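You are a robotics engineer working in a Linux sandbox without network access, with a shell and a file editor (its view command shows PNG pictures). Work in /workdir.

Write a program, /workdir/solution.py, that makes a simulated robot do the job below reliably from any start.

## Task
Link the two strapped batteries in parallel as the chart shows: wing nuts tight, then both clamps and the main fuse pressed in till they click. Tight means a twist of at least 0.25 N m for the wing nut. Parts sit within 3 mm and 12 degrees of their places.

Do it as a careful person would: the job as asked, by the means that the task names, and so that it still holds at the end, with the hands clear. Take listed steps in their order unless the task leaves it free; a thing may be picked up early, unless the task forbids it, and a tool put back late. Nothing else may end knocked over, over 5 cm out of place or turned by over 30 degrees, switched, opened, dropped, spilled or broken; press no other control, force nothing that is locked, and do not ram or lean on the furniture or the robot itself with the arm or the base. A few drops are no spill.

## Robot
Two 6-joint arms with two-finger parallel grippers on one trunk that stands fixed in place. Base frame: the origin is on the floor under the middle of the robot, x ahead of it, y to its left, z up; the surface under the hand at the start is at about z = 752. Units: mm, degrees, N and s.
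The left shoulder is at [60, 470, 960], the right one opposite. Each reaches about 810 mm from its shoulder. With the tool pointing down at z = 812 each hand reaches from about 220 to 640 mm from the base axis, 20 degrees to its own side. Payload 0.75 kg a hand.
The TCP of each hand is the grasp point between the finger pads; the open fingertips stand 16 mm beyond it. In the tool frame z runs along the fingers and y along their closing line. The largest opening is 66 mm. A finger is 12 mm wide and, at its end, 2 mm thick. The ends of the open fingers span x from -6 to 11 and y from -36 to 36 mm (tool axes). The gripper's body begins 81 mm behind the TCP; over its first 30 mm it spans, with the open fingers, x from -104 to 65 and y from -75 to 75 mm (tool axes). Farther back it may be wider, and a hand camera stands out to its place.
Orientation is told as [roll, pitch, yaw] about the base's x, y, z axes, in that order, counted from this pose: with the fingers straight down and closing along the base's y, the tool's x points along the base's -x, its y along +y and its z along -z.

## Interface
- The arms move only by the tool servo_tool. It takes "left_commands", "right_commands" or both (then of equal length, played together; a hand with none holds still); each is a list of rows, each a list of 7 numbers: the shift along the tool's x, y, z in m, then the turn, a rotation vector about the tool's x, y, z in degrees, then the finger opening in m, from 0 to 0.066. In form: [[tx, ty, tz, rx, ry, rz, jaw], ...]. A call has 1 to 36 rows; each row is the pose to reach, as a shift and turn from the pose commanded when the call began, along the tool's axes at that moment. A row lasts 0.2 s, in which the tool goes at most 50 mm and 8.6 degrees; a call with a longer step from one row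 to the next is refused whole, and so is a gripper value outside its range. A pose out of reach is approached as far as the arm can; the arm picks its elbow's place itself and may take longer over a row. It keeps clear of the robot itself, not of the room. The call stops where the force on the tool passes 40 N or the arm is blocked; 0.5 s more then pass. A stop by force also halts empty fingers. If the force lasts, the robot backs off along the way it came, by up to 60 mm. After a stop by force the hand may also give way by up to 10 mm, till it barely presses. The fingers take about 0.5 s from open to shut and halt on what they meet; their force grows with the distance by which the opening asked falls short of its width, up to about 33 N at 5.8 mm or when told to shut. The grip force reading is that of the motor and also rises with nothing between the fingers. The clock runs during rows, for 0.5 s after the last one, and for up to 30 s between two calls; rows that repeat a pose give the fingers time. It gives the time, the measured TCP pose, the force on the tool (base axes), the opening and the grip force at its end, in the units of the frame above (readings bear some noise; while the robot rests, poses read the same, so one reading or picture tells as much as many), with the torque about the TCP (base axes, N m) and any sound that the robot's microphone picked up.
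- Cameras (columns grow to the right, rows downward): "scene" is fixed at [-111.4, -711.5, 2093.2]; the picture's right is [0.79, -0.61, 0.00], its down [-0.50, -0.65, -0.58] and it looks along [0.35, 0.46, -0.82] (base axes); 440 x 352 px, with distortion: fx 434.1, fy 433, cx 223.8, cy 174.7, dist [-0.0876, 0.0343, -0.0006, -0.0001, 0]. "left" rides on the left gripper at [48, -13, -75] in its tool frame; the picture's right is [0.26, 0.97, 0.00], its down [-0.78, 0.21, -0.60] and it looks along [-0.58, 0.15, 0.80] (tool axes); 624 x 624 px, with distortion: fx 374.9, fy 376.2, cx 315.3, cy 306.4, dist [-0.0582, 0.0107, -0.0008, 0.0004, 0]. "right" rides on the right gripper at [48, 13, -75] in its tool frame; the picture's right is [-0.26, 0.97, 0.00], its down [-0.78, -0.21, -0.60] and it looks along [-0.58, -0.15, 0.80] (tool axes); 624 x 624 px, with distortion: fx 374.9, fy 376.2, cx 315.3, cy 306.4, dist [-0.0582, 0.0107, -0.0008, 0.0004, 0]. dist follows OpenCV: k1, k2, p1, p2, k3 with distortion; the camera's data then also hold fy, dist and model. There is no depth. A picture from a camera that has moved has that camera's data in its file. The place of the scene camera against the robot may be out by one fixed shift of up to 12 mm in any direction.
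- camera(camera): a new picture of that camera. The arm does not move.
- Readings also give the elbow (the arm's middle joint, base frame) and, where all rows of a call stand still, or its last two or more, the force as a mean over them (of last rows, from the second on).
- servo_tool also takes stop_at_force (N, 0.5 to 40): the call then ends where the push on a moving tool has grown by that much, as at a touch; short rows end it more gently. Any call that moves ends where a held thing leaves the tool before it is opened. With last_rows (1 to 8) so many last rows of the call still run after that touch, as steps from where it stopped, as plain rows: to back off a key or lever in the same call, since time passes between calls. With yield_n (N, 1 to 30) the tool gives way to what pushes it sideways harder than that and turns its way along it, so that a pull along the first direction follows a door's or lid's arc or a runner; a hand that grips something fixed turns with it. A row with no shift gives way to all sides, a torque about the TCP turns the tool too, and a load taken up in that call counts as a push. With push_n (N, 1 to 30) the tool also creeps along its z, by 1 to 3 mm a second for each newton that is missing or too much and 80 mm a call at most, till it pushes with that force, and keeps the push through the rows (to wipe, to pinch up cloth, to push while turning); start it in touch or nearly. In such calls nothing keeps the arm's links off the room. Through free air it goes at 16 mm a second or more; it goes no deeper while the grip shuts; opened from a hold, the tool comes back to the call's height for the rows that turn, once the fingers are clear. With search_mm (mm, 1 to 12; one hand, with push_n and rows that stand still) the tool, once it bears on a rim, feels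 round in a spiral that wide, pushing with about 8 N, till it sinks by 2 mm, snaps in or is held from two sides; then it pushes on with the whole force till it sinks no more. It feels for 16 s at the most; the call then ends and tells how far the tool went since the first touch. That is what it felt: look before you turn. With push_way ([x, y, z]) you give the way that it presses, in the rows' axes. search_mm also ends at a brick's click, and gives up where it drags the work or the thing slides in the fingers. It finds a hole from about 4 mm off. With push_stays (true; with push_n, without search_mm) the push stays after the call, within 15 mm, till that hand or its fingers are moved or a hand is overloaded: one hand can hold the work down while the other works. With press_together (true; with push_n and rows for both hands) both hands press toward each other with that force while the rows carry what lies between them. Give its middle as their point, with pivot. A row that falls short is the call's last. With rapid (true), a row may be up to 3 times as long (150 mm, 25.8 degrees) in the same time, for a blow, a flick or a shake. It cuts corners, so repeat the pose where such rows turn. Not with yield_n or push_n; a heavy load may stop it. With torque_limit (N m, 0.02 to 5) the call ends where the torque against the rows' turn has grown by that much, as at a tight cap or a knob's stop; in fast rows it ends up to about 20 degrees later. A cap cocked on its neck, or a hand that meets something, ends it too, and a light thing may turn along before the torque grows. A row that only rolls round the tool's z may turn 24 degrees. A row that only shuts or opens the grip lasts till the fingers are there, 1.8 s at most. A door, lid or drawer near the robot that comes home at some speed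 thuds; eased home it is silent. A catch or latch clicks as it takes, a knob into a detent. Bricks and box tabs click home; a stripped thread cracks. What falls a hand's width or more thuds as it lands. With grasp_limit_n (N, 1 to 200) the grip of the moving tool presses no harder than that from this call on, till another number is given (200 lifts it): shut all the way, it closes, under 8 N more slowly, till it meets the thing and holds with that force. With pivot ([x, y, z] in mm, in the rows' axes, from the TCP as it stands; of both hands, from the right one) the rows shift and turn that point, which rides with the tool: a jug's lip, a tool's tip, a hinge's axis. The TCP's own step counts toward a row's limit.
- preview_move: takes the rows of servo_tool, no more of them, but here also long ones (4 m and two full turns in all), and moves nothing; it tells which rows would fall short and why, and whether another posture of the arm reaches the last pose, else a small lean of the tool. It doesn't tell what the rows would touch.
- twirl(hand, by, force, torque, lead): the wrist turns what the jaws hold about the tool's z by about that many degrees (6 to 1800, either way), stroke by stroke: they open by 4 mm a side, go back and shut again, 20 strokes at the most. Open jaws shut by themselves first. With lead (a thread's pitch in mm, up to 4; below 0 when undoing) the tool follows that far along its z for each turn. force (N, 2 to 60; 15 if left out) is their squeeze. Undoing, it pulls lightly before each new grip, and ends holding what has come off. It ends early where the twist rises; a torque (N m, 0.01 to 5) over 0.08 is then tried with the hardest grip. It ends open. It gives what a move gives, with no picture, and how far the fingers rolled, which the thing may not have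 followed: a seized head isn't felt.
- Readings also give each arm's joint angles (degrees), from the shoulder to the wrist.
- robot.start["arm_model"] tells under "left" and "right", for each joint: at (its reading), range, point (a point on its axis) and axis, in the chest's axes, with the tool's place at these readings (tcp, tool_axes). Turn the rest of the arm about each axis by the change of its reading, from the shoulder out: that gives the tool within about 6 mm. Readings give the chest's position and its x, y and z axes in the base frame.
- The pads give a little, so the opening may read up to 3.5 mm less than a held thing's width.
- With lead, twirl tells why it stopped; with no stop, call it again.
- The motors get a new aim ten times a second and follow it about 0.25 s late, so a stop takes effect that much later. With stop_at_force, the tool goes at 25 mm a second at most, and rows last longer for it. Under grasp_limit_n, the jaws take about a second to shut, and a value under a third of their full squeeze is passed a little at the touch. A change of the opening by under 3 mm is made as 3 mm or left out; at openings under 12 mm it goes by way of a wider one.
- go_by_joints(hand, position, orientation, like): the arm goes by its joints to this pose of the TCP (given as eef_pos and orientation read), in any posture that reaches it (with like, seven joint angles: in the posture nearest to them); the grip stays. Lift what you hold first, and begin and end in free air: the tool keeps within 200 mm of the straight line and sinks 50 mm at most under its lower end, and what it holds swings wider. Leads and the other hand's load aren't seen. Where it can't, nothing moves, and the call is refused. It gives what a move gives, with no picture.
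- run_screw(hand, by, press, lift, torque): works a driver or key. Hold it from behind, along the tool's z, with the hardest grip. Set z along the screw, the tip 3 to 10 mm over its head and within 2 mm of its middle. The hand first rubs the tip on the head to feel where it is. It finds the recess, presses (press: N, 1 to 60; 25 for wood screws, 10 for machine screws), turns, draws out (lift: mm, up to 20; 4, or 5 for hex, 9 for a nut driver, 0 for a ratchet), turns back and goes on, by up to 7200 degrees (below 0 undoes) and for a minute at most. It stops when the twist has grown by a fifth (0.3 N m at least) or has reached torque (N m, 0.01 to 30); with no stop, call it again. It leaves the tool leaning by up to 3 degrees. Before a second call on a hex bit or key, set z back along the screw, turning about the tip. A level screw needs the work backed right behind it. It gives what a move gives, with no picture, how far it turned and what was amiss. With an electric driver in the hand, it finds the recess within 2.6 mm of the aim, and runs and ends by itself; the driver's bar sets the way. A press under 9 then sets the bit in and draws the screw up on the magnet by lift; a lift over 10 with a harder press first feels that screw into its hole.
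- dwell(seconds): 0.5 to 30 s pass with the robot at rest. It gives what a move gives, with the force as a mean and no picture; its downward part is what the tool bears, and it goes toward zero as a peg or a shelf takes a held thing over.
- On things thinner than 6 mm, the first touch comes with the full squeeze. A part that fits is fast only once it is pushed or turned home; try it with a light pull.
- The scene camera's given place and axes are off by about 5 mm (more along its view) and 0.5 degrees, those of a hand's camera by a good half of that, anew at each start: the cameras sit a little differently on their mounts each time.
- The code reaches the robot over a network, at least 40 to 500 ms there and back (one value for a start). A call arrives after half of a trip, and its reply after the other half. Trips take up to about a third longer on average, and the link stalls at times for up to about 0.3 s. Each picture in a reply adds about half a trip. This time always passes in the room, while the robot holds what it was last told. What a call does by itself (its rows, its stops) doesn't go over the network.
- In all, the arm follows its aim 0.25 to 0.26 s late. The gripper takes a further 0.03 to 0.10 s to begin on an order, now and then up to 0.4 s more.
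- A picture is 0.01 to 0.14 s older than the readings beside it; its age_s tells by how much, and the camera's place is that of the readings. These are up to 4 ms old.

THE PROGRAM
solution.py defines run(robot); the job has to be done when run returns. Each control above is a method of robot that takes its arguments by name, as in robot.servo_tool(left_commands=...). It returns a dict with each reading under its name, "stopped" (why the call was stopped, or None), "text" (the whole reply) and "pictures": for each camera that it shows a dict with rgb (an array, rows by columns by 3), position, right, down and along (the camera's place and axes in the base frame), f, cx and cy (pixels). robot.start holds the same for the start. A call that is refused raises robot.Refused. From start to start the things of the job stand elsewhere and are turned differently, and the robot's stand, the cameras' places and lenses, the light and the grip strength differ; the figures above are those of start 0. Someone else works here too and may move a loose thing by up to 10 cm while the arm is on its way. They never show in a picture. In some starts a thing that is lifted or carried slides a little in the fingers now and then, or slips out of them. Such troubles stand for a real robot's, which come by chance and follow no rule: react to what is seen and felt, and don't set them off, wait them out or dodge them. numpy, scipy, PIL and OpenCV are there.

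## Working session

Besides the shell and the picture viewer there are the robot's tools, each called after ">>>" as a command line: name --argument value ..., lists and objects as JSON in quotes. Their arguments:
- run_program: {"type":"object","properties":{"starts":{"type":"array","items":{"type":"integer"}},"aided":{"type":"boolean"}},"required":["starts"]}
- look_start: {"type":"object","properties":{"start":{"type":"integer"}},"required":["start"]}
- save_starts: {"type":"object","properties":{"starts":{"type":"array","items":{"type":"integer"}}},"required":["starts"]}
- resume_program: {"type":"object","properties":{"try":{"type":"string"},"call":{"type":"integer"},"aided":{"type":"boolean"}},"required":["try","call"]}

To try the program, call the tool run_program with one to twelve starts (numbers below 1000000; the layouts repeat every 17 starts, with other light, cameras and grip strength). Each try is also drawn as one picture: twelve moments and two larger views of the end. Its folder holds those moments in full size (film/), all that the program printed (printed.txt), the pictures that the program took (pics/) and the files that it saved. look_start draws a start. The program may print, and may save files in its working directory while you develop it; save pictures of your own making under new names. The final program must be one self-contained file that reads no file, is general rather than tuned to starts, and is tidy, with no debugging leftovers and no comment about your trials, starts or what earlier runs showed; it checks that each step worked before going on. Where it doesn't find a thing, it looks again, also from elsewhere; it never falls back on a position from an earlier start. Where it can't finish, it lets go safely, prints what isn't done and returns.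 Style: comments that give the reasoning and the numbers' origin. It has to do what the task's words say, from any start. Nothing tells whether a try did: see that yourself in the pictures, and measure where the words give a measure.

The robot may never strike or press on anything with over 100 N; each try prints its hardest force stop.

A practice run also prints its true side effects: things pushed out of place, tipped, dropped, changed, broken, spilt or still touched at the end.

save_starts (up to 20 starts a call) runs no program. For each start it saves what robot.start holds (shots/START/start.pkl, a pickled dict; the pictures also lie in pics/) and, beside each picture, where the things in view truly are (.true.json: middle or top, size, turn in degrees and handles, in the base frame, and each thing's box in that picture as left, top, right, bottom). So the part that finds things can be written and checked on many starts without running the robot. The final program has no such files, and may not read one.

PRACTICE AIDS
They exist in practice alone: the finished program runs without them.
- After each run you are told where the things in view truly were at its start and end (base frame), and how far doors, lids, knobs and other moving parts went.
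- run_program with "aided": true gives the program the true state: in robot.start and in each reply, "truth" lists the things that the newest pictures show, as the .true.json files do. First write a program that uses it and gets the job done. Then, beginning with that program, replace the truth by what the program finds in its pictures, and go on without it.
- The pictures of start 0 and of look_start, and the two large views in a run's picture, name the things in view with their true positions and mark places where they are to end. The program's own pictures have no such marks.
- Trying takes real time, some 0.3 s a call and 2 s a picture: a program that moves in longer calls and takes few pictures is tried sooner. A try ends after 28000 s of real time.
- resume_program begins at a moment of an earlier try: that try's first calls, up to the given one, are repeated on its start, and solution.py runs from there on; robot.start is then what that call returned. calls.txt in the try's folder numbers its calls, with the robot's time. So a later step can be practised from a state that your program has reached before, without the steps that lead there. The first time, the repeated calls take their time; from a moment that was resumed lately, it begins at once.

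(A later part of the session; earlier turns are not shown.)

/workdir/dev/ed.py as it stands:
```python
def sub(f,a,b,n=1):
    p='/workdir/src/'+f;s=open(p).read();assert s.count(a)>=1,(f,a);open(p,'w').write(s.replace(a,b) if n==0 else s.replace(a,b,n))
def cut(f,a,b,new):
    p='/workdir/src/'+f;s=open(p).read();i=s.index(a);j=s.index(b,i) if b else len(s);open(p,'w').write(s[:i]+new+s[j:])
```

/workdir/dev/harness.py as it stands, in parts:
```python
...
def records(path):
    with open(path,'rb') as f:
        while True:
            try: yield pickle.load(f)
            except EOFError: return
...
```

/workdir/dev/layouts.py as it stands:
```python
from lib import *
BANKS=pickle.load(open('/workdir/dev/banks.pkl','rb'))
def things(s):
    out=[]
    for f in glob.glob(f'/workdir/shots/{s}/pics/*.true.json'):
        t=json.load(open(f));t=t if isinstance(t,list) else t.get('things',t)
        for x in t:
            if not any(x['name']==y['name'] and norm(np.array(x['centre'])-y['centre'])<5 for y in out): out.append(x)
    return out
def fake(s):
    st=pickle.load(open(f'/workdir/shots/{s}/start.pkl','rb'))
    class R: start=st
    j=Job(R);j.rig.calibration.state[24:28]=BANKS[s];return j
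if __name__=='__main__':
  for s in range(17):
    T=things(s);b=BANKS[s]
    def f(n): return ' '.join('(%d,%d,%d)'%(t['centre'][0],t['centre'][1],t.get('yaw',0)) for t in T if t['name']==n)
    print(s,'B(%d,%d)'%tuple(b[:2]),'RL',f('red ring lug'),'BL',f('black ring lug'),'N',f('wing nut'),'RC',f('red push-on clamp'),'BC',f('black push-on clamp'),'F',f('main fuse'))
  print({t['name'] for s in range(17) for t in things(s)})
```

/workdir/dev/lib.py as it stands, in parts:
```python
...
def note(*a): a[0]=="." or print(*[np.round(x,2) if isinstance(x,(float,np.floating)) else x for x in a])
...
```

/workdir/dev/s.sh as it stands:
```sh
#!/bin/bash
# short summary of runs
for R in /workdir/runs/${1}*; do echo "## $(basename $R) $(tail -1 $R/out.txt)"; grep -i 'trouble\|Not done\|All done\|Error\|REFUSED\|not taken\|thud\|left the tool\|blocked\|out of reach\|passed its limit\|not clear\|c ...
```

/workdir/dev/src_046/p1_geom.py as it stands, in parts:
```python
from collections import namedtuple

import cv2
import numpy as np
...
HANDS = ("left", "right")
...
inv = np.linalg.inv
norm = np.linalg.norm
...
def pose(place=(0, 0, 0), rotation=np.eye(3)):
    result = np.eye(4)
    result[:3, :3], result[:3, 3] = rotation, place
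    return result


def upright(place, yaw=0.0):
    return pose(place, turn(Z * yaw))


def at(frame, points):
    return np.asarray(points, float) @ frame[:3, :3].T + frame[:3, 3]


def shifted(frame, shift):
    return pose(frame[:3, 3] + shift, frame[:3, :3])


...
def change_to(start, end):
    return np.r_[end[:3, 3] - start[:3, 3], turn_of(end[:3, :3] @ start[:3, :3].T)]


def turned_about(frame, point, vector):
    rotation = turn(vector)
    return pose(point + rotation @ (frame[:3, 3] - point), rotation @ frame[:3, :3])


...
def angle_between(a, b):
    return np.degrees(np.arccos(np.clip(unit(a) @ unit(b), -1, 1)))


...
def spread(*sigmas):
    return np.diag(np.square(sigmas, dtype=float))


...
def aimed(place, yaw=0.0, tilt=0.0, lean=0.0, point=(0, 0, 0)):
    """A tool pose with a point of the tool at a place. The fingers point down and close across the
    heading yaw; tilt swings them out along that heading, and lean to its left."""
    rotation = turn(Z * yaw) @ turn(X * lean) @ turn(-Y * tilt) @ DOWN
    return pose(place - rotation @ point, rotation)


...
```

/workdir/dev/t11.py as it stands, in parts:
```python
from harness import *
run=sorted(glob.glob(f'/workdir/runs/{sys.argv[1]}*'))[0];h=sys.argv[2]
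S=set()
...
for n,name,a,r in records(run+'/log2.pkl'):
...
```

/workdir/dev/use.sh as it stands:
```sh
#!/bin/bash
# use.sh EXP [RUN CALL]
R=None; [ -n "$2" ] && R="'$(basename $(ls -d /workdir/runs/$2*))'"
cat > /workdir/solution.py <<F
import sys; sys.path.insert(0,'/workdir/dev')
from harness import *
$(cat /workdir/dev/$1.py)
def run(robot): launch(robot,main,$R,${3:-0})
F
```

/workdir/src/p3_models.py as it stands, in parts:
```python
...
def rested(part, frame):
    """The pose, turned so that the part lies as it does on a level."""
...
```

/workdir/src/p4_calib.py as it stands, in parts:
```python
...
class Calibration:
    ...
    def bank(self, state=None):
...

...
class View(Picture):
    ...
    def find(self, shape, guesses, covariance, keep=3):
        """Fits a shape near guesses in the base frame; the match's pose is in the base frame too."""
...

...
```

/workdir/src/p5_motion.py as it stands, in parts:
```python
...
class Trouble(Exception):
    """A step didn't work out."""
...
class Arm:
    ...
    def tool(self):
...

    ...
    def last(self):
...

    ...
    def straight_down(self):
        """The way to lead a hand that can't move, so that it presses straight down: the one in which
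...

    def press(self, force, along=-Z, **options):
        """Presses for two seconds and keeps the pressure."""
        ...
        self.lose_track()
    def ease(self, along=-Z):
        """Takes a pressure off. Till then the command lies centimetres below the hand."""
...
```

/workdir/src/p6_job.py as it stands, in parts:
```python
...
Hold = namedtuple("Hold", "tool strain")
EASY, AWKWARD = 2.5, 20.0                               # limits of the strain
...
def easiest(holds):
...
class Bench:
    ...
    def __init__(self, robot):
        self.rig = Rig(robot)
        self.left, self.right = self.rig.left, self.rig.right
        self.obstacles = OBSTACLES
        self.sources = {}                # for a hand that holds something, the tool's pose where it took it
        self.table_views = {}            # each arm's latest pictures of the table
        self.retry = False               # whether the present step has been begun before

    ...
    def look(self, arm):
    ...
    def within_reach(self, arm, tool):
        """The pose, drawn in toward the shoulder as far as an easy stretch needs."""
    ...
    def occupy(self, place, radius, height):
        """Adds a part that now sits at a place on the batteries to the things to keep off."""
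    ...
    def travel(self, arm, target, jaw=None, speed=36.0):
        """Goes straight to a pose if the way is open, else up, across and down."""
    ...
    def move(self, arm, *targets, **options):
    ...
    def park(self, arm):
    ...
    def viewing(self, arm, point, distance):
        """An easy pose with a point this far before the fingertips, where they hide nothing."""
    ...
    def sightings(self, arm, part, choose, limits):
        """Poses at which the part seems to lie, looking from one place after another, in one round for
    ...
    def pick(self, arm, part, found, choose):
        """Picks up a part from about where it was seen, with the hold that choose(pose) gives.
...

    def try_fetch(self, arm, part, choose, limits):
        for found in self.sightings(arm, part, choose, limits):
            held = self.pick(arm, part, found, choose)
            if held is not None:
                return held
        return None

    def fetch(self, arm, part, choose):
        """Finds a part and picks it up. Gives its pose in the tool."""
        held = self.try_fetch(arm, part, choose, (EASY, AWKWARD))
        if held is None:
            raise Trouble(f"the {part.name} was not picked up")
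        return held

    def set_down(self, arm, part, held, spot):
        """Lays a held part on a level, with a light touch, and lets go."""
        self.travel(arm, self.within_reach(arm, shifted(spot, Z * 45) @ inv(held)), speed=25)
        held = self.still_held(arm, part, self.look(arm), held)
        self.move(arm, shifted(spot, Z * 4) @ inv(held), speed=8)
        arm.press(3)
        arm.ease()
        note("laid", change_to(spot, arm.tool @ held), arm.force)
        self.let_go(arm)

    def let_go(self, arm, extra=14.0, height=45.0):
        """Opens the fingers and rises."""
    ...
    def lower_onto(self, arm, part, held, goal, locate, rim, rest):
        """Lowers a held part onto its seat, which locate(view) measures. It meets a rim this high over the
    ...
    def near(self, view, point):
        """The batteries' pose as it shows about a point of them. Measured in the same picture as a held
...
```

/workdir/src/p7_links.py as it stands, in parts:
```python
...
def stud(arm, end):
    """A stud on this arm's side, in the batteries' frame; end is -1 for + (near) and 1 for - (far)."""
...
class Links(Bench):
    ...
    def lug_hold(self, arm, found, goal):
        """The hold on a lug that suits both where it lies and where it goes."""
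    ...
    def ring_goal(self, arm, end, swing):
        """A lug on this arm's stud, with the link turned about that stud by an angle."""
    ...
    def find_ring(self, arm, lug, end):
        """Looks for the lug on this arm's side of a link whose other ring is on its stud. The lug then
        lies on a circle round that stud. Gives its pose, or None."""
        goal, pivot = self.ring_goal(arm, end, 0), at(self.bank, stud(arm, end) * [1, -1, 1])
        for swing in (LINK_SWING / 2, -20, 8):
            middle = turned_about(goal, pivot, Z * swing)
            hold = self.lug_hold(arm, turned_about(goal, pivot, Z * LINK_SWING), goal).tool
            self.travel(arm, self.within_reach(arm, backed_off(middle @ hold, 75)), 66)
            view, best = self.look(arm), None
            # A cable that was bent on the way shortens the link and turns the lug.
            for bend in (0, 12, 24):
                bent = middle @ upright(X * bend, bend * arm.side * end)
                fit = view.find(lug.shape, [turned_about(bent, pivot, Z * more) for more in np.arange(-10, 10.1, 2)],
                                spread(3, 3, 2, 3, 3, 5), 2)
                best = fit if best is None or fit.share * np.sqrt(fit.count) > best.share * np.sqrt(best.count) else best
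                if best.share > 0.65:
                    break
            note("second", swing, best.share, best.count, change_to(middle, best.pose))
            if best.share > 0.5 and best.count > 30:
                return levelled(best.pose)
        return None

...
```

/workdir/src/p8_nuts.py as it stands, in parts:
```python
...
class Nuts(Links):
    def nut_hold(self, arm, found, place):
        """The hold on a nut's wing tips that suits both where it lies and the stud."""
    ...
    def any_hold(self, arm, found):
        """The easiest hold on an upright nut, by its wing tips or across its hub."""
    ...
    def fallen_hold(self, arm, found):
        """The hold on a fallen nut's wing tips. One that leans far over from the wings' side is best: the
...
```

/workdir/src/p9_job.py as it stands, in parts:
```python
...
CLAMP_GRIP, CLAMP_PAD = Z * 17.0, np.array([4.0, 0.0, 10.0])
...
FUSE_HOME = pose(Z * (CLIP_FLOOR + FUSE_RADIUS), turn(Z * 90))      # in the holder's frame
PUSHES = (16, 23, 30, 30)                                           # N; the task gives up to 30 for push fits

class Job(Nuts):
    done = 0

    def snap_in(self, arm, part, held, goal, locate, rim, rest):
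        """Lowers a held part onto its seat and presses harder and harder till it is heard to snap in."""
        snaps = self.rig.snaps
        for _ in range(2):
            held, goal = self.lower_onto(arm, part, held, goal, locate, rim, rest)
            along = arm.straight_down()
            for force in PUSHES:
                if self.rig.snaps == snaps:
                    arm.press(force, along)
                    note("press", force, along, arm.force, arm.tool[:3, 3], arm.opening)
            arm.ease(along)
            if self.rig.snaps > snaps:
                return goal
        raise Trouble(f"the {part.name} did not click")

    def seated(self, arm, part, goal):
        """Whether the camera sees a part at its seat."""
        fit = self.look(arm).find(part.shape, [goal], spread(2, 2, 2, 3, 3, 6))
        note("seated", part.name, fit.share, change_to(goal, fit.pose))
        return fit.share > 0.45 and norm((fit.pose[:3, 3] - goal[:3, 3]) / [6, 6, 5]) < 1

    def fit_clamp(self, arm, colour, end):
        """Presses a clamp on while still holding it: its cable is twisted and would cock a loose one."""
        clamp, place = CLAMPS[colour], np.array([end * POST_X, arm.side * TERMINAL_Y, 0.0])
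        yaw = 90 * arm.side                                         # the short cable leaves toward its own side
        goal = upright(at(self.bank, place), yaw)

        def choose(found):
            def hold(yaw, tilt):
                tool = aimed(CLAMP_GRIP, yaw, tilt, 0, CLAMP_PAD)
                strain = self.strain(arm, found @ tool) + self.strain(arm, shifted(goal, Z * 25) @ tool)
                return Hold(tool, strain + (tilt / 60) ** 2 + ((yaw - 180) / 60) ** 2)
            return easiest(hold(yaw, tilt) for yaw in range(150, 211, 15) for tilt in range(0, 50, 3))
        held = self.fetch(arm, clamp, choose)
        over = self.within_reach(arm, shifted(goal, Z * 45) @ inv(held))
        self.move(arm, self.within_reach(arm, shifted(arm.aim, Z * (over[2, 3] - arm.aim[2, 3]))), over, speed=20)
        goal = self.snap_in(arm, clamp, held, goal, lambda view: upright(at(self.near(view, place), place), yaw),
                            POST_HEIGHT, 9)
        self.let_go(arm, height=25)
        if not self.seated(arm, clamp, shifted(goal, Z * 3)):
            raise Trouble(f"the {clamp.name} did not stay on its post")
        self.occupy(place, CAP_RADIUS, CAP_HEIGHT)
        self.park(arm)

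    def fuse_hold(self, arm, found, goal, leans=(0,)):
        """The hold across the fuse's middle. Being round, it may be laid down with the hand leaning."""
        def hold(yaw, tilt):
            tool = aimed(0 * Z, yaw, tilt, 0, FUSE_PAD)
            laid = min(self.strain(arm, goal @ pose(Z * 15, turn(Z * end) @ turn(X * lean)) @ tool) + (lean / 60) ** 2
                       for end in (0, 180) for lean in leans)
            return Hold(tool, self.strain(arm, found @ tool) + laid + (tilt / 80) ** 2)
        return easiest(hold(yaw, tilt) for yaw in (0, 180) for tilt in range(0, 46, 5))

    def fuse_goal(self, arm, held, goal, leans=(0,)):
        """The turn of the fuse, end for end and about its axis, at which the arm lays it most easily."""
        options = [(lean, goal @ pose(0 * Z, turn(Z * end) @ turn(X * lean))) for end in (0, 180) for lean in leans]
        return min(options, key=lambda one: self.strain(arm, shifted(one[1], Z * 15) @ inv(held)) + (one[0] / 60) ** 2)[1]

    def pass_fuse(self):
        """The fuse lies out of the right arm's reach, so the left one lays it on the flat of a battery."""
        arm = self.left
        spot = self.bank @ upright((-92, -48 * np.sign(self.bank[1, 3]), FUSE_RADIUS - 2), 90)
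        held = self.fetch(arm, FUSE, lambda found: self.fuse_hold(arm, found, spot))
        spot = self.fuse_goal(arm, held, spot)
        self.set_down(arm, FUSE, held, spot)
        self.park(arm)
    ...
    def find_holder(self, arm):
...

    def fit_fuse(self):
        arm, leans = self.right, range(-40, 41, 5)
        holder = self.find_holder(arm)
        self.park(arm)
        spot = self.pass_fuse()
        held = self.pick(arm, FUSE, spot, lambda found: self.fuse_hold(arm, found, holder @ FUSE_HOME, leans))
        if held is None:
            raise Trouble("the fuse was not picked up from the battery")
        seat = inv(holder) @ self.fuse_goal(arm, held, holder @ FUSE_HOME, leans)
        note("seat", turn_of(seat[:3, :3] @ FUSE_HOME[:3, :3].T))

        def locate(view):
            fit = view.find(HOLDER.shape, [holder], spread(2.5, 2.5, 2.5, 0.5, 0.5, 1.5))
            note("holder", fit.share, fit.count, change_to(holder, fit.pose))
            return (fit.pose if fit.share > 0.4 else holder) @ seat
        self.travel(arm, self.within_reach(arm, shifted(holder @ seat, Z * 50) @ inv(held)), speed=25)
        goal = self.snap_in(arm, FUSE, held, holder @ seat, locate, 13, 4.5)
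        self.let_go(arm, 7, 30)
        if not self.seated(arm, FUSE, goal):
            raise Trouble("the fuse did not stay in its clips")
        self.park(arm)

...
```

```bash
cd /workdir/dev; cat > t14.py <<'E'
from harness import *
from layouts import things,fake
for s in range(17):
    j=fake(s);T=things(s);out=[]
    for name,arm,end in(('red ring lug',j.right,-1),('black ring lug',j.left,1)):
        goal=j.ring_goal(arm,end,LINK_SWING)
        for t in T:
            if t['name']==name:
                c=np.array(t['centre']);f=upright(np.r_[c[:2],j.table+.6]-20.5*way(t['yaw']),t['yaw'])
                h=j.lug_hold(arm,f,goal)
                if h.strain<1e9: out.append('%s %.2f tilt %d'%(name[:3],h.strain,angle_between(h.tool[:3,2],-Z)))
    for t in T:
        if t['name']=='wing nut':
            c=np.array(t['centre']);arm=j.left if c[1]>j.bank[1,3] else j.right
            f=upright(np.r_[c[:2],j.table],t['yaw'])
            out.append('N %.1f/%.1f/%.1f'%(j.nut_hold(arm,f,stud(arm,1)).strain,j.nut_hold(arm,f,stud(arm,-1)).strain,j.any_hold(arm,f).strain))
    print(s,' | '.join(out))
j=fake(0)
for yaw in range(0,360,30):
    f=upright((400,-300,j.table),yaw)@FALLEN
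    h=j.fallen_hold(j.right,f)
    print(yaw,round(h.strain,2),h.tool[:3,2],'world z',(f@h.tool)[:3,2],(f@h.tool)[:3,3]-f[:3,3])
print(rested(FALLEN_NUT,upright((400,-300,740),40)@FALLEN)-upright((400,-300,740),40)@FALLEN)
E
python t14.py
```

```text
0 red 0.01 tilt 6 | bla 0.11 tilt 26 | N 0.7/0.1/0.0 | N 0.2/0.0/0.0 | N 0.0/0.0/0.0 | N 0.0/0.0/0.0
1 red 0.01 tilt 2 | bla 1.09 tilt 43 | N 0.2/0.1/0.0 | N 0.2/0.0/0.0 | N 0.1/0.1/0.0 | N 0.1/0.0/0.0
2 red 0.06 tilt 2 | bla 2.23 tilt 47 | N 0.1/0.0/0.0 | N 0.1/0.0/0.0 | N 0.2/0.1/0.0 | N 0.2/0.1/0.0
3 red 0.02 tilt 6 | bla 2.62 tilt 51 | N 0.1/0.0/0.0 | N 0.1/0.1/0.0 | N 0.3/0.1/0.0 | N 3.5/0.2/0.0
4 red 0.01 tilt 10 | bla 1.30 tilt 51 | N 0.4/0.0/0.0 | N 0.4/0.1/0.0 | N 0.2/0.0/0.0 | N 0.2/0.0/0.0
5 red 0.02 tilt 10 | bla 0.18 tilt 26 | N 0.2/0.0/0.0 | N 0.2/0.2/0.0 | N 0.1/0.0/0.0 | N 0.0/0.0/0.0
6 red 0.04 tilt 18 | bla 0.13 tilt 26 | N 0.2/0.0/0.0 | N 0.2/0.0/0.0 | N 0.0/0.0/0.0 | N 0.0/0.0/0.0
7 red 0.02 tilt 10 | bla 0.37 tilt 22 | N 0.3/0.0/0.0 | N 0.4/0.0/0.0 | N 0.1/0.1/0.0 | N 0.0/0.0/0.0
8 red 0.05 tilt 18 | bla 0.13 tilt 30 | N 0.9/0.0/0.0 | N 0.6/0.0/0.0 | N 0.1/0.1/0.0 | N 0.0/0.0/0.0
9 red 0.05 tilt 14 | bla 0.17 tilt 22 | N 0.1/0.0/0.0 | N 0.2/0.1/0.0 | N 0.1/0.0/0.0 | N 0.0/0.0/0.0
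10 red 0.03 tilt 14 | bla 0.19 tilt 30 | N 0.3/0.1/0.0 | N 8.6/0.2/0.0 | N 0.1/0.1/0.0 | N 0.1/0.0/0.0
11 red 0.02 tilt 6 | bla 1.75 tilt 50 | N 0.1/0.0/0.0 | N 0.1/0.0/0.0 | N 0.5/0.0/0.0 | N 55.2/2.9/0.0
12 red 0.01 tilt 6 | bla 1.25 tilt 39 | N 0.2/0.0/0.0 | N 0.2/0.1/0.0 | N 0.1/0.0/0.0 | N 0.1/0.0/0.0
13 red 0.03 tilt 14 | bla 0.54 tilt 42 | N 0.2/0.0/0.0 | N 0.2/0.0/0.0 | N 0.1/0.0/0.0 | N 0.1/0.0/0.0
14 red 0.03 tilt 14 | bla 0.29 tilt 30 | N 0.3/0.1/0.0 | N 0.3/0.0/0.0 | N 0.1/0.0/0.0
15 red 0.04 tilt 18 | bla 2.37 tilt 47 | N 1.9/0.0/0.0 | N 1.9/0.0/0.0 | N 0.2/0.1/0.0 | N 0.2/0.0/0.0
16 red 0.03 tilt 10 | bla 0.21 tilt 30 | N 0.2/0.0/0.0 | N 0.1/0.0/0.0 | N 0.1/0.0/0.0 | N 0.1/0.0/0.0
0 0.17 [ 0.   -0.95 -0.33] world z [ 0.    0.74 -0.67] [  0.   -21.24   5.84]
30 0.12 [ 0.   -0.95 -0.33] world z [-0.37  0.64 -0.67] [ 10.62 -18.4    5.84]
60 0.2 [ 0.   -0.95 -0.33] world z [-0.64  0.37 -0.67] [ 18.4  -10.62   5.84]
90 1.03 [ 0.   -0.95 -0.33] world z [-0.74  0.   -0.67] [21.24  0.    5.84]
120 2.5 [ 0.   -0.87  0.48] world z [ 0.  0. -1.] [16.45  9.5   3.7 ]
150 2.13 [ 0.   -0.95 -0.33] world z [-0.37 -0.64 -0.67] [10.62 18.4   5.84]
180 2.5 [ 0.   -0.87  0.48] world z [ 0.  0. -1.] [ 0.  11.   3.7]
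210 1.82 [ 0.   -0.95 -0.33] world z [ 0.37 -0.64 -0.67] [-10.62  18.4    5.84]
240 0.24 [ 0.   -0.95 -0.33] world z [ 0.64 -0.37 -0.67] [-18.4   10.62   5.84]
270 2.5 [ 0.   -0.87  0.48] world z [-0.  0. -1.] [-11.    0.    3.7]
300 2.5 [ 0.   -0.87  0.48] world z [-0. -0. -1.] [-9.53 -5.5   3.7 ]
330 1.57 [ 0.   -0.95 -0.33] world z [ 0.37  0.64 -0.67] [-10.62 -18.4    5.84]
[[0. 0. 0. 0.]
 [0. 0. 0. 0.]
 [0. 0. 0. 0.]
 [0. 0. 0. 0.]]
```

```bash
cd /workdir/dev; cat > e_tmp.py <<'E'
from ed import *
sub('p6_job.py','''        held = self.try_fetch(arm, part, choose, (EASY, AWKWARD))''','''        held = self.try_fetch(arm, part, choose, (AWKWARD, AWKWARD))''')
cut('p9_job.py','class Job(Nuts):','    def fuse_hold','''class Job(Nuts):
    done = 0

    def snap_in(self, arm, part, held, goal, locate, rim, rest):
        """Lowers a held part onto its seat and presses harder and harder till it is heard to snap in."""
        snaps = self.rig.snaps
        for _ in range(2):
            held, goal = self.lower_onto(arm, part, held, goal, locate, rim, rest)
            along = arm.straight_down()
            for force in PUSHES:
                if self.rig.snaps == snaps:
                    arm.press(force, along)
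                    note("press", force, along, arm.force, arm.tool[:3, 3], arm.opening)
            arm.ease(along)
            if self.rig.snaps > snaps:
                self.snapped.add(part.name)
                return goal
        raise Trouble(f"the {part.name} did not click")

    def seated(self, arm, part, goal):
        """Whether the camera sees a part at its seat."""
        fit = self.look(arm).find(part.shape, [goal], spread(2, 2, 2, 3, 3, 6))
        note("seated", part.name, fit.share, change_to(goal, fit.pose))
        return fit.share > 0.45 and norm((fit.pose[:3, 3] - goal[:3, 3]) / [6, 6, 5]) < 1

    def left_at(self, arm, part, goal, turns):
        """The pose of a part that an earlier attempt has left on its seat or on the rim over it, or None."""
        if not self.retry:
            return None
        self.travel(arm, self.viewing(arm, goal[:3, 3] + Z * 15, 70), 66)
        guesses = [shifted(turned_about(goal, goal[:3, 3], Z * yaw), Z * height) for height in (2, 9, 16) for yaw in turns]
        fit = self.look(arm).find(part.shape, guesses, spread(3, 3, 3, 5, 5, 7), 2)
        note("left at", part.name, fit.share, fit.count, change_to(goal, fit.pose))
        return rested(part, fit.pose) if fit.share > 0.48 and fit.count > 30 else None

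    def fit_clamp(self, arm, colour, end):
        """Presses a clamp on while still holding it: its cable is twisted and would cock a loose one."""
        clamp, place = CLAMPS[colour], np.array([end * POST_X, arm.side * TERMINAL_Y, 0.0])
        yaw = 90 * arm.side                                         # the short cable leaves toward its own side
        goal = upright(at(self.bank, place), yaw)

        def choose(found):
            def hold(yaw, tilt):
                tool = aimed(CLAMP_GRIP, yaw, tilt, 0, CLAMP_PAD)
                strain = self.strain(arm, found @ tool) + self.strain(arm, shifted(goal, Z * 25) @ tool)
                return Hold(tool, strain + (tilt / 60) ** 2 + ((yaw - 180) / 60) ** 2)
            return easiest(hold(yaw, tilt) for yaw in range(150, 211, 15) for tilt in range(0, 50, 3))
        found = self.left_at(arm, clamp, goal, range(-60, 61, 15))
        if found is None or clamp.name not in self.snapped:
            held = self.fetch(arm, clamp, choose, found)
            over = self.within_reach(arm, shifted(goal, Z * 45) @ inv(held))
            self.move(arm, self.within_reach(arm, shifted(arm.aim, Z * (over[2, 3] - arm.aim[2, 3]))), over, speed=20)
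            goal = self.snap_in(arm, clamp, held, goal, lambda view: upright(at(self.near(view, place), place), yaw),
                                POST_HEIGHT, 9)
            self.let_go(arm, height=25)
            if not self.seated(arm, clamp, shifted(goal, Z * 3)):
                raise Trouble(f"the {clamp.name} was not seen on its post")
        self.occupy(place, CAP_RADIUS, CAP_HEIGHT)
        self.park(arm)

''')
cut('p9_job.py','    def fit_fuse','        seat = inv(holder)','''    def fit_fuse(self):
        arm, leans = self.right, range(-40, 41, 5)
        holder = self.find_holder(arm)

        def choose(found):
            return self.fuse_hold(arm, found, holder @ FUSE_HOME, leans)
        found = self.left_at(arm, FUSE, holder @ FUSE_HOME, (0,))
        if found is not None and FUSE.name in self.snapped:
            return self.park(arm)
        held = self.try_fetch(arm, FUSE, choose, (AWKWARD,), found) if self.retry else None
        if held is None:
            self.park(arm)
            held = self.pick(arm, FUSE, self.pass_fuse(), choose)
        if held is None:
            raise Trouble("the fuse was not picked up from the battery")
''')
sub('p9_job.py','the fuse did not stay in its clips','the fuse was not seen in its clips')
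cut('p6_job.py','    def try_fetch','    def set_down','''    def try_fetch(self, arm, part, choose, limits, found=None):
        """Picks up a part from where it has been found, or else from wherever it is sighted."""
        for found in chain([] if found is None else [found], self.sightings(arm, part, choose, limits)):
            held = self.pick(arm, part, found, choose)
            if held is not None:
                return held
        return None

    def fetch(self, arm, part, choose, found=None):
        """Finds a part and picks it up. Gives its pose in the tool."""
        held = self.try_fetch(arm, part, choose, (AWKWARD, AWKWARD), found)
        if held is None:
            raise Trouble(f"the {part.name} was not picked up")
        return held

''')
sub('p1_geom.py','from collections import namedtuple\n','from collections import namedtuple\nfrom itertools import chain\n')
sub('p6_job.py','''        self.retry = False ''','''        self.snapped = set()             # the names of the parts that were heard to snap in
        self.retry = False ''')
E
python e_tmp.py; cat > moved.py <<'E'
from harness import *
# jumps of things in the truth while no hand is near them
for run in sorted(glob.glob(f'/workdir/runs/{sys.argv[1]}*')):
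    seen=[];last=None;out=[]
    for n,name,a,r in records(run+'/log2.pkl'):
        if 'left_eef_pos' in r: last=r
        for t in r.get('truth') or []:
            if t['name'] in('black link','red link','black feed','red feed'): continue
            c=np.array(t['centre'])
            same=[s for s in seen if s[0]==t['name']]
            d=min([norm(c-s[1]) for s in same],default=0)
            if d>4 or not same:
                hand=min(norm(c-np.array(last[h+'_eef_pos'])) for h in HANDS)
                if n>30 and same and hand>45 and c[2]<800: out.append(f"{n}:{t['name']} {c.round()} d{d:.0f} h{hand:.0f} tilt{t.get('tilt')}")
                seen.append((t['name'],c))
    print(os.path.basename(run),'; '.join(out[:8]))
E
python moved.py 04[67]
```

```text
046_start11 51:red ring lug [ 323. -363.  751.] d9 h161 tilt9; 55:red ring lug [ 366. -332.  749.] d53 h282 tilt133; 55:red ring lug [ 501. -409.  766.] d156 h369 tilt128; 55:wing nut [ 452. -369.  755.] d18 h326 tilt51; 56:red ring lug [ 509. -404.  765.] d9 h370 tilt135; 56:wing nut [ 445. -390.  747.] d24 h343 tilt118
046_start14 56:red ring lug [ 334. -186.  751.] d6 h164 tilt10; 128:black ring lug [341. 424. 752.] d9 h149 tilt10
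046_start15 54:red ring lug [ 384. -227.  751.] d5 h162 tilt9; 110:black ring lug [403. 352. 752.] d6 h180 tilt11
046_start2 51:red ring lug [ 366. -408.  751.] d5 h162 tilt9; 143:black ring lug [351. 252. 752.] d6 h177 tilt13
047_start11 51:red ring lug [ 317. -364.  751.] d5 h161 tilt10
047_start15 51:red ring lug [ 384. -227.  751.] d5 h160 tilt9; 126:black ring lug [403. 353. 752.] d7 h177 tilt11
047_start3 51:red ring lug [ 303. -362.  751.] d6 h159 tilt10; 135:black ring lug [351. 281. 751.] d7 h163 tilt11
047_start8 51:red ring lug [ 322. -178.  751.] d5 h165 tilt9; 120:black ring lug [305. 442. 746.] d5 h154 tilt0
```

```bash
cd /workdir/dev; cat > e_tmp.py <<'E'
from ed import *
sub('p7_links.py','''            # A cable that was bent on the way shortens the link and turns the lug.
            for bend in (0, 12, 24):
                bent = middle @ upright(X * bend, bend * arm.side * end)''','''            # A cable that was bent on the way shortens the link and turns the lug; or that lies on the stud.
            for bend, height in ((0, 0), (0, 4), (12, 0), (24, 0), (0, STUD_HEIGHT)):
                bent = middle @ upright(X * bend + Z * height, bend * arm.side * end)''')
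E
python e_tmp.py; cd ..; dev/use.sh all; python -c "
import sys;sys.path.insert(0,'dev')
import harness"
```

```text
(no output)
```

>>> run_program --starts '[8,11,15,18,21,22,23,24]' --aided true

```text
start 8: the program ran to its end; ended at 1423 s after 938 calls; force stops 1, the hardest at 40 N; side effects: none; picture: runs/048_start8/film.png
truly, at the start (base frame, mm): red ring lug middle [321.0, -178.0, 746.0], turned -128.0 degrees; red ring lug middle [294.0, -339.0, 746.0], turned 108.0 degrees; black ring lug middle [321.0, 599.0, 746.0], turned -68.0 degrees; black ring lug middle [305.0, 437.0, 746.0], turned 56.0 degrees; wing nut middle [492.0, -154.0, 751.0], turned -34.0 degrees; wing nut middle [350.0, -274.0, 751.0], turned 39.0 degrees; red push-on clamp middle [652.0, -398.0, 752.0], turned -178.0 degrees; wing nut middle [392.0, 384.0, 751.0], turned -20.0 degrees; wing nut middle [455.0, 451.0, 751.0], turned 27.0 degrees; black push-on clamp middle [643.0, 611.0, 752.0], turned 6.0 degrees; main fuse middle [626.0, 544.0, 759.0], turned -6.0 degrees; red link middle [282.0, -254.0, 745.0]
truly, at the end (base frame, mm): red ring lug middle [325.0, 201.0, 929.0], turned -118.0 degrees; red ring lug middle [325.0, 37.0, 929.0], turned 118.0 degrees; black ring lug middle [614.0, 201.0, 929.0], turned -63.0 degrees; black ring lug middle [614.0, 38.0, 929.0], turned 62.0 degrees; wing nut middle [335.0, 20.0, 937.0], turned -54.0 degrees; red push-on clamp middle [395.0, 6.0, 935.0], turned -91.0 degrees; wing nut middle [605.0, 220.0, 937.0], turned 43.0 degrees; black push-on clamp middle [545.0, 234.0, 935.0], turned -90.0 degrees; main fuse middle [675.0, -194.0, 779.0], turned -90.0 degrees; black feed middle [545.0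, 388.0, 841.0]; red link middle [299.0, 119.0, 928.0]; red feed middle [467.0, -147.0, 817.0]

start 11: the program ran to its end; ended at 1981 s after 1207 calls; force stops 3, the hardest at 47 N; side effects: none; picture: runs/048_start11/film.png
truly, at the start (base frame, mm): red ring lug middle [316.0, -365.0, 746.0], turned -113.0 degrees; red ring lug middle [331.0, -527.0, 746.0], turned 123.0 degrees; black ring lug middle [391.0, 412.0, 746.0], turned -86.0 degrees; black ring lug middle [326.0, 262.0, 746.0], turned 39.0 degrees; wing nut middle [436.0, -362.0, 751.0], turned -28.0 degrees; wing nut middle [532.0, -468.0, 751.0], turned 22.0 degrees; red push-on clamp middle [676.0, -544.0, 752.0], turned 174.0 degrees; wing nut middle [290.0, 196.0, 751.0], turned -27.0 degrees; wing nut middle [348.0, 169.0, 751.0], turned 45.0 degrees; black push-on clamp middle [619.0, 450.0, 752.0], turned 6.0 degrees; main fuse middle [608.0, 349.0, 759.0], turned 1.0 degrees; black link middle [382.0, 326.0, 745.0]; red link middle [298.0, -448.0, 745.0]
truly, at the end (base frame, mm): red ring lug middle [329.0, -1.0, 929.0], turned -107.0 degrees; red ring lug middle [322.0, -169.0, 929.0], turned 127.0 degrees; black ring lug middle [615.0, 2.0, 929.0], turned -62.0 degrees; black ring lug middle [615.0, -162.0, 929.0], turned 62.0 degrees; wing nut middle [335.0, -180.0, 938.0], turned 118.0 degrees; wing nut middle [605.0, -180.0, 937.0], turned -86.0 degrees; red push-on clamp middle [395.0, -194.0, 935.0], turned -90.0 degrees; wing nut middle [605.0, 20.0, 937.0], turned 31.0 degrees; wing nut middle [335.0, 20.0, 937.0], turned -1.0 degrees; black push-on clamp middle [545.0, 34.0, 935.0], turned -91.0 degrees; main fuse middle [675.0, -394.0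, 779.0], turned -90.0 degrees; red feed middle [475.0, -349.0, 822.0]; red link middle [304.0, -87.0, 928.0]; black feed middle [543.0, 189.0, 841.0]; fuse rest middle [608.0, 347.0, 746.0], turned 1.0 degrees

start 15: the program ran to its end; ended at 810 s after 477 calls; force stops 0; side effects: none; picture: runs/048_start15/film.png
truly, at the start (base frame, mm): red ring lug middle [384.0, -225.0, 746.0], turned -115.0 degrees; red ring lug middle [393.0, -388.0, 746.0], turned 121.0 degrees; black ring lug middle [349.0, 504.0, 746.0], turned -43.0 degrees; black ring lug middle [403.0, 350.0, 746.0], turned 81.0 degrees; wing nut middle [491.0, -220.0, 751.0], turned -6.0 degrees; wing nut middle [481.0, -293.0, 751.0], turned 47.0 degrees; red push-on clamp middle [723.0, -402.0, 752.0], turned -174.0 degrees; wing nut middle [603.0, 326.0, 751.0], turned 10.0 degrees; wing nut middle [480.0, 374.0, 751.0], turned 47.0 degrees; main fuse middle [654.0, 485.0, 759.0], turned -31.0 degrees; red link middle [363.0, -308.0, 745.0]; black link middle [400.0, 436.0, 745.0]
truly, at the end (base frame, mm): red ring lug middle [376.0, 151.0, 929.0], turned -118.0 degrees; red ring lug middle [375.0, -12.0, 929.0], turned 117.0 degrees; wing nut middle [491.0, -220.0, 751.0], turned -6.0 degrees; wing nut middle [481.0, -293.0, 751.0], turned 47.0 degrees; red push-on clamp middle [723.0, -402.0, 752.0], turned -174.0 degrees; black push-on clamp middle [697.0, 591.0, 752.0], turned 5.0 degrees; main fuse middle [654.0, 485.0, 759.0], turned -31.0 degrees; red link middle [350.0, 70.0, 924.0]; black feed middle [595.0, 476.0, 745.0]; red feed middle [587.0, -328.0, 745.0]

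start 18: the program ran to its end; ended at 1651 s after 880 calls; force stops 0; side effects: none; picture: runs/048_start18/film.png
truly, at the start (base frame, mm): red ring lug middle [307.0, -295.0, 746.0], turned -101.0 degrees; red ring lug middle [355.0, -451.0, 746.0], turned 135.0 degrees; black ring lug middle [295.0, 517.0, 746.0], turned -57.0 degrees; black ring lug middle [308.0, 354.0, 746.0], turned 67.0 degrees; wing nut middle [542.0, -240.0, 751.0], turned 9.0 degrees; wing nut middle [415.0, -371.0, 751.0], turned 12.0 degrees; red push-on clamp middle [643.0, -512.0, 752.0], turned -173.0 degrees; wing nut middle [437.0, 287.0, 751.0], turned -30.0 degrees; wing nut middle [450.0, 444.0, 751.0], turned -20.0 degrees; main fuse middle [636.0, 436.0, 759.0], turned 1.0 degrees
truly, at the end (base frame, mm): red ring lug middle [329.0, 101.0, 929.0], turned -109.0 degrees; red ring lug middle [326.0, -62.0, 929.0], turned 117.0 degrees; black ring lug middle [615.0, 103.0, 929.0], turned -59.0 degrees; black ring lug middle [614.0, -62.0, 929.0], turned 62.0 degrees; wing nut middle [335.0, -80.0, 937.0], turned -81.0 degrees; wing nut middle [605.0, -80.0, 937.0], turned -77.0 degrees; red push-on clamp middle [395.0, -94.0, 935.0], turned -89.0 degrees; wing nut middle [335.0, 120.0, 937.0], turned 147.0 degrees; wing nut middle [605.0, 120.0, 937.0], turned -147.0 degrees; black push-on clamp middle [539.0, 134.0, 941.0], turned -83.0 degrees; main fuse middle [675.0, -295.0, 779.0], turned -90.0 degrees; black feed middle [536.0, 284.0, 837.0]; red feed middle [465.0, -243.0, 814.0]; red link middle [305.0, 18.0, 928.0]

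start 21: the program ran to its end; ended at 1716 s after 1206 calls; force stops 1, the hardest at 50 N; side effects: none; picture: runs/048_start21/film.png
truly, at the start (base frame, mm): red ring lug middle [371.0, -254.0, 746.0], turned -123.0 degrees; red ring lug middle [357.0, -417.0, 746.0], turned 113.0 degrees; black ring lug middle [352.0, 489.0, 746.0], turned -61.0 degrees; black ring lug middle [354.0, 325.0, 746.0], turned 63.0 degrees; wing nut middle [471.0, -232.0, 751.0], turned -17.0 degrees; wing nut middle [532.0, -206.0, 751.0], turned 19.0 degrees; red push-on clamp middle [708.0, -446.0, 752.0], turned -174.0 degrees; wing nut middle [462.0, 331.0, 751.0], turned 15.0 degrees; wing nut middle [433.0, 444.0, 751.0], turned -8.0 degrees; black push-on clamp middle [702.0, 568.0, 752.0], turned 5.0 degrees; main fuse middle [626.0, 444.0, 759.0], turned 3.0 degrees; red link middle [338.0, -333.0, 745.0]
truly, at the end (base frame, mm): red ring lug middle [382.0, 150.0, 929.0], turned -102.0 degrees; red ring lug middle [376.0, -12.0, 929.0], turned 117.0 degrees; black ring lug middle [665.0, 153.0, 929.0], turned -62.0 degrees; black ring lug middle [665.0, -11.0, 929.0], turned 62.0 degrees; wing nut middle [655.0, -30.0, 938.0], turned -172.0 degrees; wing nut middle [385.0, -30.0, 937.0], turned -88.0 degrees; red push-on clamp middle [708.0, -446.0, 752.0], turned -174.0 degrees; wing nut middle [385.0, 170.0, 937.0], turned 14.0 degrees; wing nut middle [655.0, 170.0, 937.0], turned -134.0 degrees; black push-on clamp middle [702.0, 568.0, 752.0], turned 5.0 degrees; main fuse middle [626.0, 444.0, 759.0], turned 3.0 degrees; red link middle [360.0, 67.0, 927.0]; black feed middle [595.0, 467.0, 745.0]; red feed middle [583.0,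 -342.0, 745.0]; fuse rest middle [626.0, 442.0, 746.0], turned 3.0 degrees

start 22: the program ran to its end; ended at 743 s after 532 calls; force stops 0; side effects: none; picture: runs/048_start22/film.png
truly, at the start (base frame, mm): red ring lug middle [274.0, -265.0, 746.0], turned -111.0 degrees; red ring lug middle [293.0, -427.0, 746.0], turned 125.0 degrees; black ring lug middle [296.0, 502.0, 746.0], turned -71.0 degrees; black ring lug middle [272.0, 341.0, 746.0], turned 53.0 degrees; wing nut middle [396.0, -261.0, 751.0], turned 7.0 degrees; wing nut middle [449.0, -179.0, 751.0], turned -19.0 degrees; red push-on clamp middle [601.0, -466.0, 752.0], turned -178.0 degrees; wing nut middle [343.0, 395.0, 751.0], turned 19.0 degrees; wing nut middle [381.0, 432.0, 751.0], turned 0.0 degrees; black push-on clamp middle [583.0, 578.0, 752.0], turned 1.0 degrees; main fuse middle [584.0, 501.0, 759.0], turned -2.0 degrees; black link middle [309.0, 418.0, 745.0]
truly, at the end (base frame, mm): red ring lug middle [276.0, 152.0, 929.0], turned -117.0 degrees; red ring lug middle [277.0, -12.0, 929.0], turned 117.0 degrees; black ring lug middle [565.0, 151.0, 929.0], turned -62.0 degrees; black ring lug middle [564.0, -12.0, 929.0], turned 62.0 degrees; wing nut middle [555.0, -30.0, 937.0], turned -42.0 degrees; wing nut middle [285.0, -30.0, 937.0], turned -91.0 degrees; red push-on clamp middle [601.0, -466.0, 752.0], turned -178.0 degrees; wing nut middle [381.0, 432.0, 751.0], turned 0.0 degrees; black push-on clamp middle [583.0, 578.0, 752.0], turned 1.0 degrees; main fuse middle [584.0, 501.0, 759.0], turned -2.0 degrees; black feed middle [487.0, 470.0, 745.0]; red feed middle [481.0, -349.0, 745.0]; red link middle [251.0, 70.0, 927.0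]; fuse rest middle [584.0, 499.0, 746.0], turned -2.0 degrees

start 23: the program ran to its end; ended at 2001 s after 1223 calls; force stops 0; side effects: none; picture: runs/048_start23/film.png
truly, at the start (base frame, mm): red ring lug middle [298.0, -217.0, 746.0], turned -125.0 degrees; red ring lug middle [277.0, -379.0, 746.0], turned 111.0 degrees; black ring lug middle [313.0, 536.0, 746.0], turned -81.0 degrees; black ring lug middle [260.0, 381.0, 746.0], turned 43.0 degrees; wing nut middle [478.0, -213.0, 751.0], turned 28.0 degrees; wing nut middle [377.0, -204.0, 751.0], turned 51.0 degrees; red push-on clamp middle [653.0, -460.0, 752.0], turned 173.0 degrees; wing nut middle [352.0, 398.0, 751.0], turned -22.0 degrees; black push-on clamp middle [585.0, 598.0, 752.0], turned -8.0 degrees; main fuse middle [575.0, 496.0, 759.0], turned 11.0 degrees; red link middle [262.0, -295.0, 745.0]; black link middle [311.0, 450.0, 745.0]
truly, at the end (base frame, mm): red ring lug middle [275.0, 151.0, 929.0], turned -117.0 degrees; red ring lug middle [276.0, -12.0, 929.0], turned 117.0 degrees; black ring lug middle [564.0, 152.0, 929.0], turned -63.0 degrees; black ring lug middle [564.0, -12.0, 929.0], turned 62.0 degrees; wing nut middle [285.0, -30.0, 937.0], turned 127.0 degrees; wing nut middle [555.0, -30.0, 937.0], turned -63.0 degrees; red push-on clamp middle [653.0, -460.0, 752.0], turned 173.0 degrees; wing nut middle [555.0, 170.0, 937.0], turned -142.0 degrees; black push-on clamp middle [585.0, 598.0, 752.0], turned -8.0 degrees; main fuse middle [575.0, 496.0, 759.0], turned 11.0 degrees; black feed middle [493.0, 489.0, 745.0]; red feed middle [505.0, -347.0, 745.0]; red link middle [251.0, 70.0, 926.0]; fuse rest middle [575.0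, 494.0, 746.0], turned 11.0 degrees

start 24: the program ran to its end; ended at 1920 s after 1383 calls; force stops 1, the hardest at 43 N; side effects: none; picture: runs/048_start24/film.png
truly, at the start (base frame, mm): red ring lug middle [271.0, -277.0, 746.0], turned -107.0 degrees; red ring lug middle [302.0, -438.0, 746.0], turned 129.0 degrees; black ring lug middle [258.0, 510.0, 746.0], turned -53.0 degrees; black ring lug middle [282.0, 349.0, 746.0], turned 71.0 degrees; wing nut middle [353.0, -237.0, 751.0], turned -18.0 degrees; wing nut middle [341.0, -288.0, 751.0], turned -15.0 degrees; red push-on clamp middle [620.0, -440.0, 752.0], turned 178.0 degrees; wing nut middle [340.0, 327.0, 751.0], turned -13.0 degrees; wing nut middle [486.0, 455.0, 751.0], turned 15.0 degrees; black push-on clamp middle [621.0, 562.0, 752.0], turned 1.0 degrees; main fuse middle [566.0, 501.0, 759.0], turned 3.0 degrees; black link middle [296.0, 433.0, 745.0]; black feed middle [503.0, 470.0, 745.0]
truly, at the end (base frame, mm): red ring lug middle [563.0, 150.0, 932.0], turned -75.0 degrees; red ring lug middle [665.0, 30.0, 888.0], turned 158.0 degrees; black ring lug middle [258.0, 510.0, 746.0], turned -53.0 degrees; black ring lug middle [282.0, 349.0, 746.0], turned 71.0 degrees; wing nut middle [353.0, -237.0, 751.0], turned -18.0 degrees; wing nut middle [341.0, -288.0, 751.0], turned -15.0 degrees; red push-on clamp middle [620.0, -440.0, 752.0], turned 178.0 degrees; wing nut middle [340.0, 327.0, 751.0], turned -13.0 degrees; wing nut middle [486.0, 455.0, 751.0], turned 15.0 degrees; black push-on clamp middle [621.0, 562.0, 752.0], turned 1.0 degrees; main fuse middle [566.0, 501.0, 759.0], turned 3.0 degrees; black link middle [296.0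, 433.0, 745.0]; black feed middle [503.0, 470.0, 745.0]; red feed middle [487.0, -335.0, 745.0]; fuse rest middle [566.0, 499.0, 746.0], turned 3.0 degrees
```

```bash
cd /workdir; dev/s.sh 048 130 14
```

```text
## 048_start11 [1207 t1981] real 1850
[66 t92]   < servo_tool stopped in row 1 (right hand): the force on the tool passed its limit at 40 N (the readings are from after
[578 t922]   < servo_tool heard: thud
[849 t1362]   < servo_tool left hand out of reach, approached as far as the arm can: row 3 (row 3: the arm can't take that pose fr
[850 t1364]   < servo_tool left hand out of reach, approached as far as the arm can: row 1 (row 1: the arm can't take that pose fr
[853 t1366]   < servo_tool left hand out of reach, approached as far as the arm can: row 1 (row 1: the arm can't take that pose fr
[854 t1368]   < servo_tool left hand out of reach, approached as far as the arm can: row 1 (row 1: the arm can't take that pose fr
[855 t1369]   < servo_tool left hand out of reach, approached as far as the arm can: row 1 (row 1: the arm can't take that pose fr
[856 t1370]   < servo_tool stopped in row 4 (left hand): the force on the tool passed its limit at 47 N (the readings are from aft
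[864 t1394]   < servo_tool stopped in row 17 (left hand): the force on the tool passed its limit at 40 N (the readings are from af
[864 t1398] Trouble with the nut on the left + stud: the left arm was stopped: stopped in row 17 (left hand): the force on the too
[866 t1399]   < servo_tool left hand out of reach, approached as far as the arm can: row 20 (row 20: the arm can't take that pose 
[867 t1404]   < servo_tool left hand out of reach, approached as far as the arm can: row 2 (row 2: the arm can't take that pose fr
[1133 t1854] Trouble with the fuse: the fuse would not go onto its seat.
[1207 t1981] All done.
## 048_start15 [477 t810] real 936
[174 t249]   < servo_tool heard: thud, thud
[189 t276] Trouble with the black link: the free black lug was not picked up.
[269 t436] Trouble with the black link: the black lug was not picked up.
[352 t592] Trouble with the black link: the black lug was not picked up.
[474 t802] Trouble with the black link: the black lug was not picked up.
[477 t810] Not done: the black link; the nut on the right - stud; the nut on the right + stud; the nut on the left - stud; the nut
## 048_start18 [880 t1651] real 1537
[794 t1476] Trouble with the black clamp: the black clamp was not seen on its post.
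[880 t1651] All done.
## 048_start21 [1205 t1716] real 1622
[345 t453] Trouble with the nut on the right - stud: the wing nut did not run down tight.
[389 t516] Trouble with the nut on the right - stud: the wing nut did not run down tight.
[592 t804]   < servo_tool right hand out of reach, approached as far as the arm can: row 21 (row 21: joint 6 at its end (1 is at t
[693 t961] Trouble with the nut on the right + stud: the wing nut did not run down tight.
[1138 t1625] Trouble with the nut on the left + stud: the wing nut did not run down tight.
[1153 t1644]   < servo_tool stopped in row 1 (left hand): the force on the tool passed its limit at 50 N (the readings are from af
[1153 t1645] REFUSED servo_tool row 1 steps farther than a row can; nothing moved
[1153 t1645] Trouble with the nut on the left + stud: the robot refused a move: row 1 steps farther than a row can; nothing moved.
[1178 t1679] Trouble with the nut on the left + stud: the wing nut did not run down tight.
[1202 t1710] Trouble with the nut on the left + stud: the wing nut did not run down tight.
[1205 t1716] Not done: the nut on the left + stud; the red clamp; the black clamp; the fuse.
## 048_start22 [532 t742] real 795
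[446 t625] Trouble with the nut on the right + stud: the wing nut did not run down tight.
[466 t651]   < servo_tool stopped in row 3 (right hand): the held thing left the tool; the commanded pose is now the measured one
[475 t664] Trouble with the nut on the right + stud: the wing nut did not run down tight.
[495 t690]   < servo_tool stopped in row 3 (right hand): the held thing left the tool; the commanded pose is now the measured one
[504 t703] Trouble with the nut on the right + stud: the wing nut did not run down tight.
[529 t737] Trouble with the nut on the right + stud: the wing nut did not run down tight.
[532 t742] Not done: the nut on the right + stud; the nut on the left - stud; the nut on the left + stud; the red clamp; the black
## 048_start23 [1223 t2001] real 2025
[656 t1023]   < servo_tool left hand out of reach, approached as far as the arm can: row 15 (row 15: the arm can't take that pose 
[738 t1156]   < servo_tool left hand out of reach, approached as far as the arm can: row 14 (row 14: joint 6 at its end (1 is at t
[741 t1161]   < servo_tool left hand out of reach, approached as far as the arm can: row 1 (row 1: joint 6 at its end (1 is at the
[773 t1219] Trouble with the nut on the left + stud: the fallen nut was not picked up.
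[923 t1478] Trouble with the nut on the left + stud: the fallen nut was not picked up.
[1073 t1739] Trouble with the nut on the left + stud: the fallen nut was not picked up.
[1220 t1994] Trouble with the nut on the left + stud: the fallen nut was not picked up.
[1223 t2001] Not done: the nut on the left + stud; the red clamp; the black clamp; the fuse.
## 048_start24 [1383 t1920] real 1677
[122 t190]   < servo_tool left hand out of reach, approached as far as the arm can: row 3 (row 3: the arm would meet the robot's b
[123 t192]   < servo_tool left hand out of reach, approached as far as the arm can: row 1 (row 1: the arm would meet the robot's b
[124 t193]   < servo_tool left hand out of reach, approached as far as the arm can: row 1 (row 1: the arm would meet the robot's b
[124 t194] not taken 30.0
[126 t195]   < servo_tool left hand out of reach, approached as far as the arm can: row 1 (row 1: the arm would meet the robot's b
[131 t201]   < servo_tool left hand out of reach, approached as far as the arm can: row 1 (row 1: the arm would meet the robot's b
[134 t204]   < servo_tool left hand out of reach, approached as far as the arm can: row 1 (row 1: the arm would meet the robot's b
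[135 t205]   < servo_tool left hand out of reach, approached as far as the arm can: row 1 (row 1: the arm would meet the robot's b
[136 t206]   < servo_tool left hand out of reach, approached as far as the arm can: row 1 (row 1: the arm would meet the robot's b
[136 t207] not taken 30.0
[138 t208]   < servo_tool left hand out of reach, approached as far as the arm can: row 1 (row 1: the arm would meet the robot's b
[143 t214]   < servo_tool left hand out of reach, approached as far as the arm can: row 1 (row 1: the arm would meet the robot's b
[146 t217]   < servo_tool left hand out of reach, approached as far as the arm can: row 1 (row 1: the arm would meet the robot's b
[147 t218]   < servo_tool left hand out of reach, approached as far as the arm can: row 1 (row 1: the arm would meet the robot's b
## 048_start8 [938 t1423] real 1493
[918 t1385]   < servo_tool stopped in row 1 (right hand): the force on the tool passed its limit at 40 N (the readings are from af
[938 t1423] All done.
```

```bash
cd /workdir; cat dev/c.sh; dev/c.sh 048_start24 108 126 420; python dev/t11.py 048_start24 left 118 119 120 121 122 123
```

```text
#!/bin/bash
# c.sh RUN from to [width]
cut -c1-${4:-150} $(ls -d /workdir/runs/$1*|tail -1)/out.txt | awk '{$1=$1};1' | awk -v a=$2 -v b=$3 '{n=substr($1,2)+0} n>=a&&n<=b' | sed 's/array(//g; s/ t[0-9]*\]/]/'
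[111] second -4.3 0.76 89.53 [16.55 -1.04 0.87 -3.22 -2.79 4.02]
[112] == the black link
[115] scan black lug [(0.89, [243., 533.])), (0.73, [273., 334.])), (0.43, [593., 514.]))]
[118] again black lug 0.61 72 [ 5.2 -3.9 1.5 -0. -0.3 -0.5]
[121] take 0.73 86.02 [ 1.91 -1.64 0.33 0.6 0.33 0.03]
[122] < servo_tool left hand out of reach, approached as far as the arm can: row 3 (row 3: the arm would meet the robot's body; short by 9.0 mm and 0.0 degrees)
[123] < servo_tool left hand out of reach, approached as far as the arm can: row 1 (row 1: the arm would meet the robot's body; short by 22.0 mm and 0.0 degrees)
[124] < servo_tool left hand out of reach, approached as far as the arm can: row 1 (row 1: the arm would meet the robot's body; short by 22.0 mm and 0.0 degrees)
[124] at grasp [-2.67 3.99 18.53 -0.41 -0.14 -0.28] [ -36. 12.9 151.6 51.3 33.8 -141. ] [1.4 0.5 1.5]
[124] not taken 30.0
[126] < servo_tool left hand out of reach, approached as far as the arm can: row 1 (row 1: the arm would meet the robot's body; short by 11.0 mm and 0.0 degrees)
[126] not risen [ -0.2 -0.28 -45.11 0. 0. 0. ] [-0.2 0.9 1.8]
119 servo {} (3, [10.9, -19.1, -38.4], 30) [254.8, 513.3, 778.5] [-0.2, 0.3, 1.6] 30.0 
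120 dwell {'seconds': 0.5}  [254.2, 512.6, 778.4] [0.2, -0.5, 1.5] 30.0 
122 servo {} (5, [10.7, -8.5, -25.2], 30) [259.0, 507.7, 771.8] [0.9, 1.5, 1.4] 30.0 
123 servo {} (1, [2.9, -5.3, -20.5], 30) [258.9, 507.6, 771.7] [0.8, 0.6, 2.7] 30.0 
```

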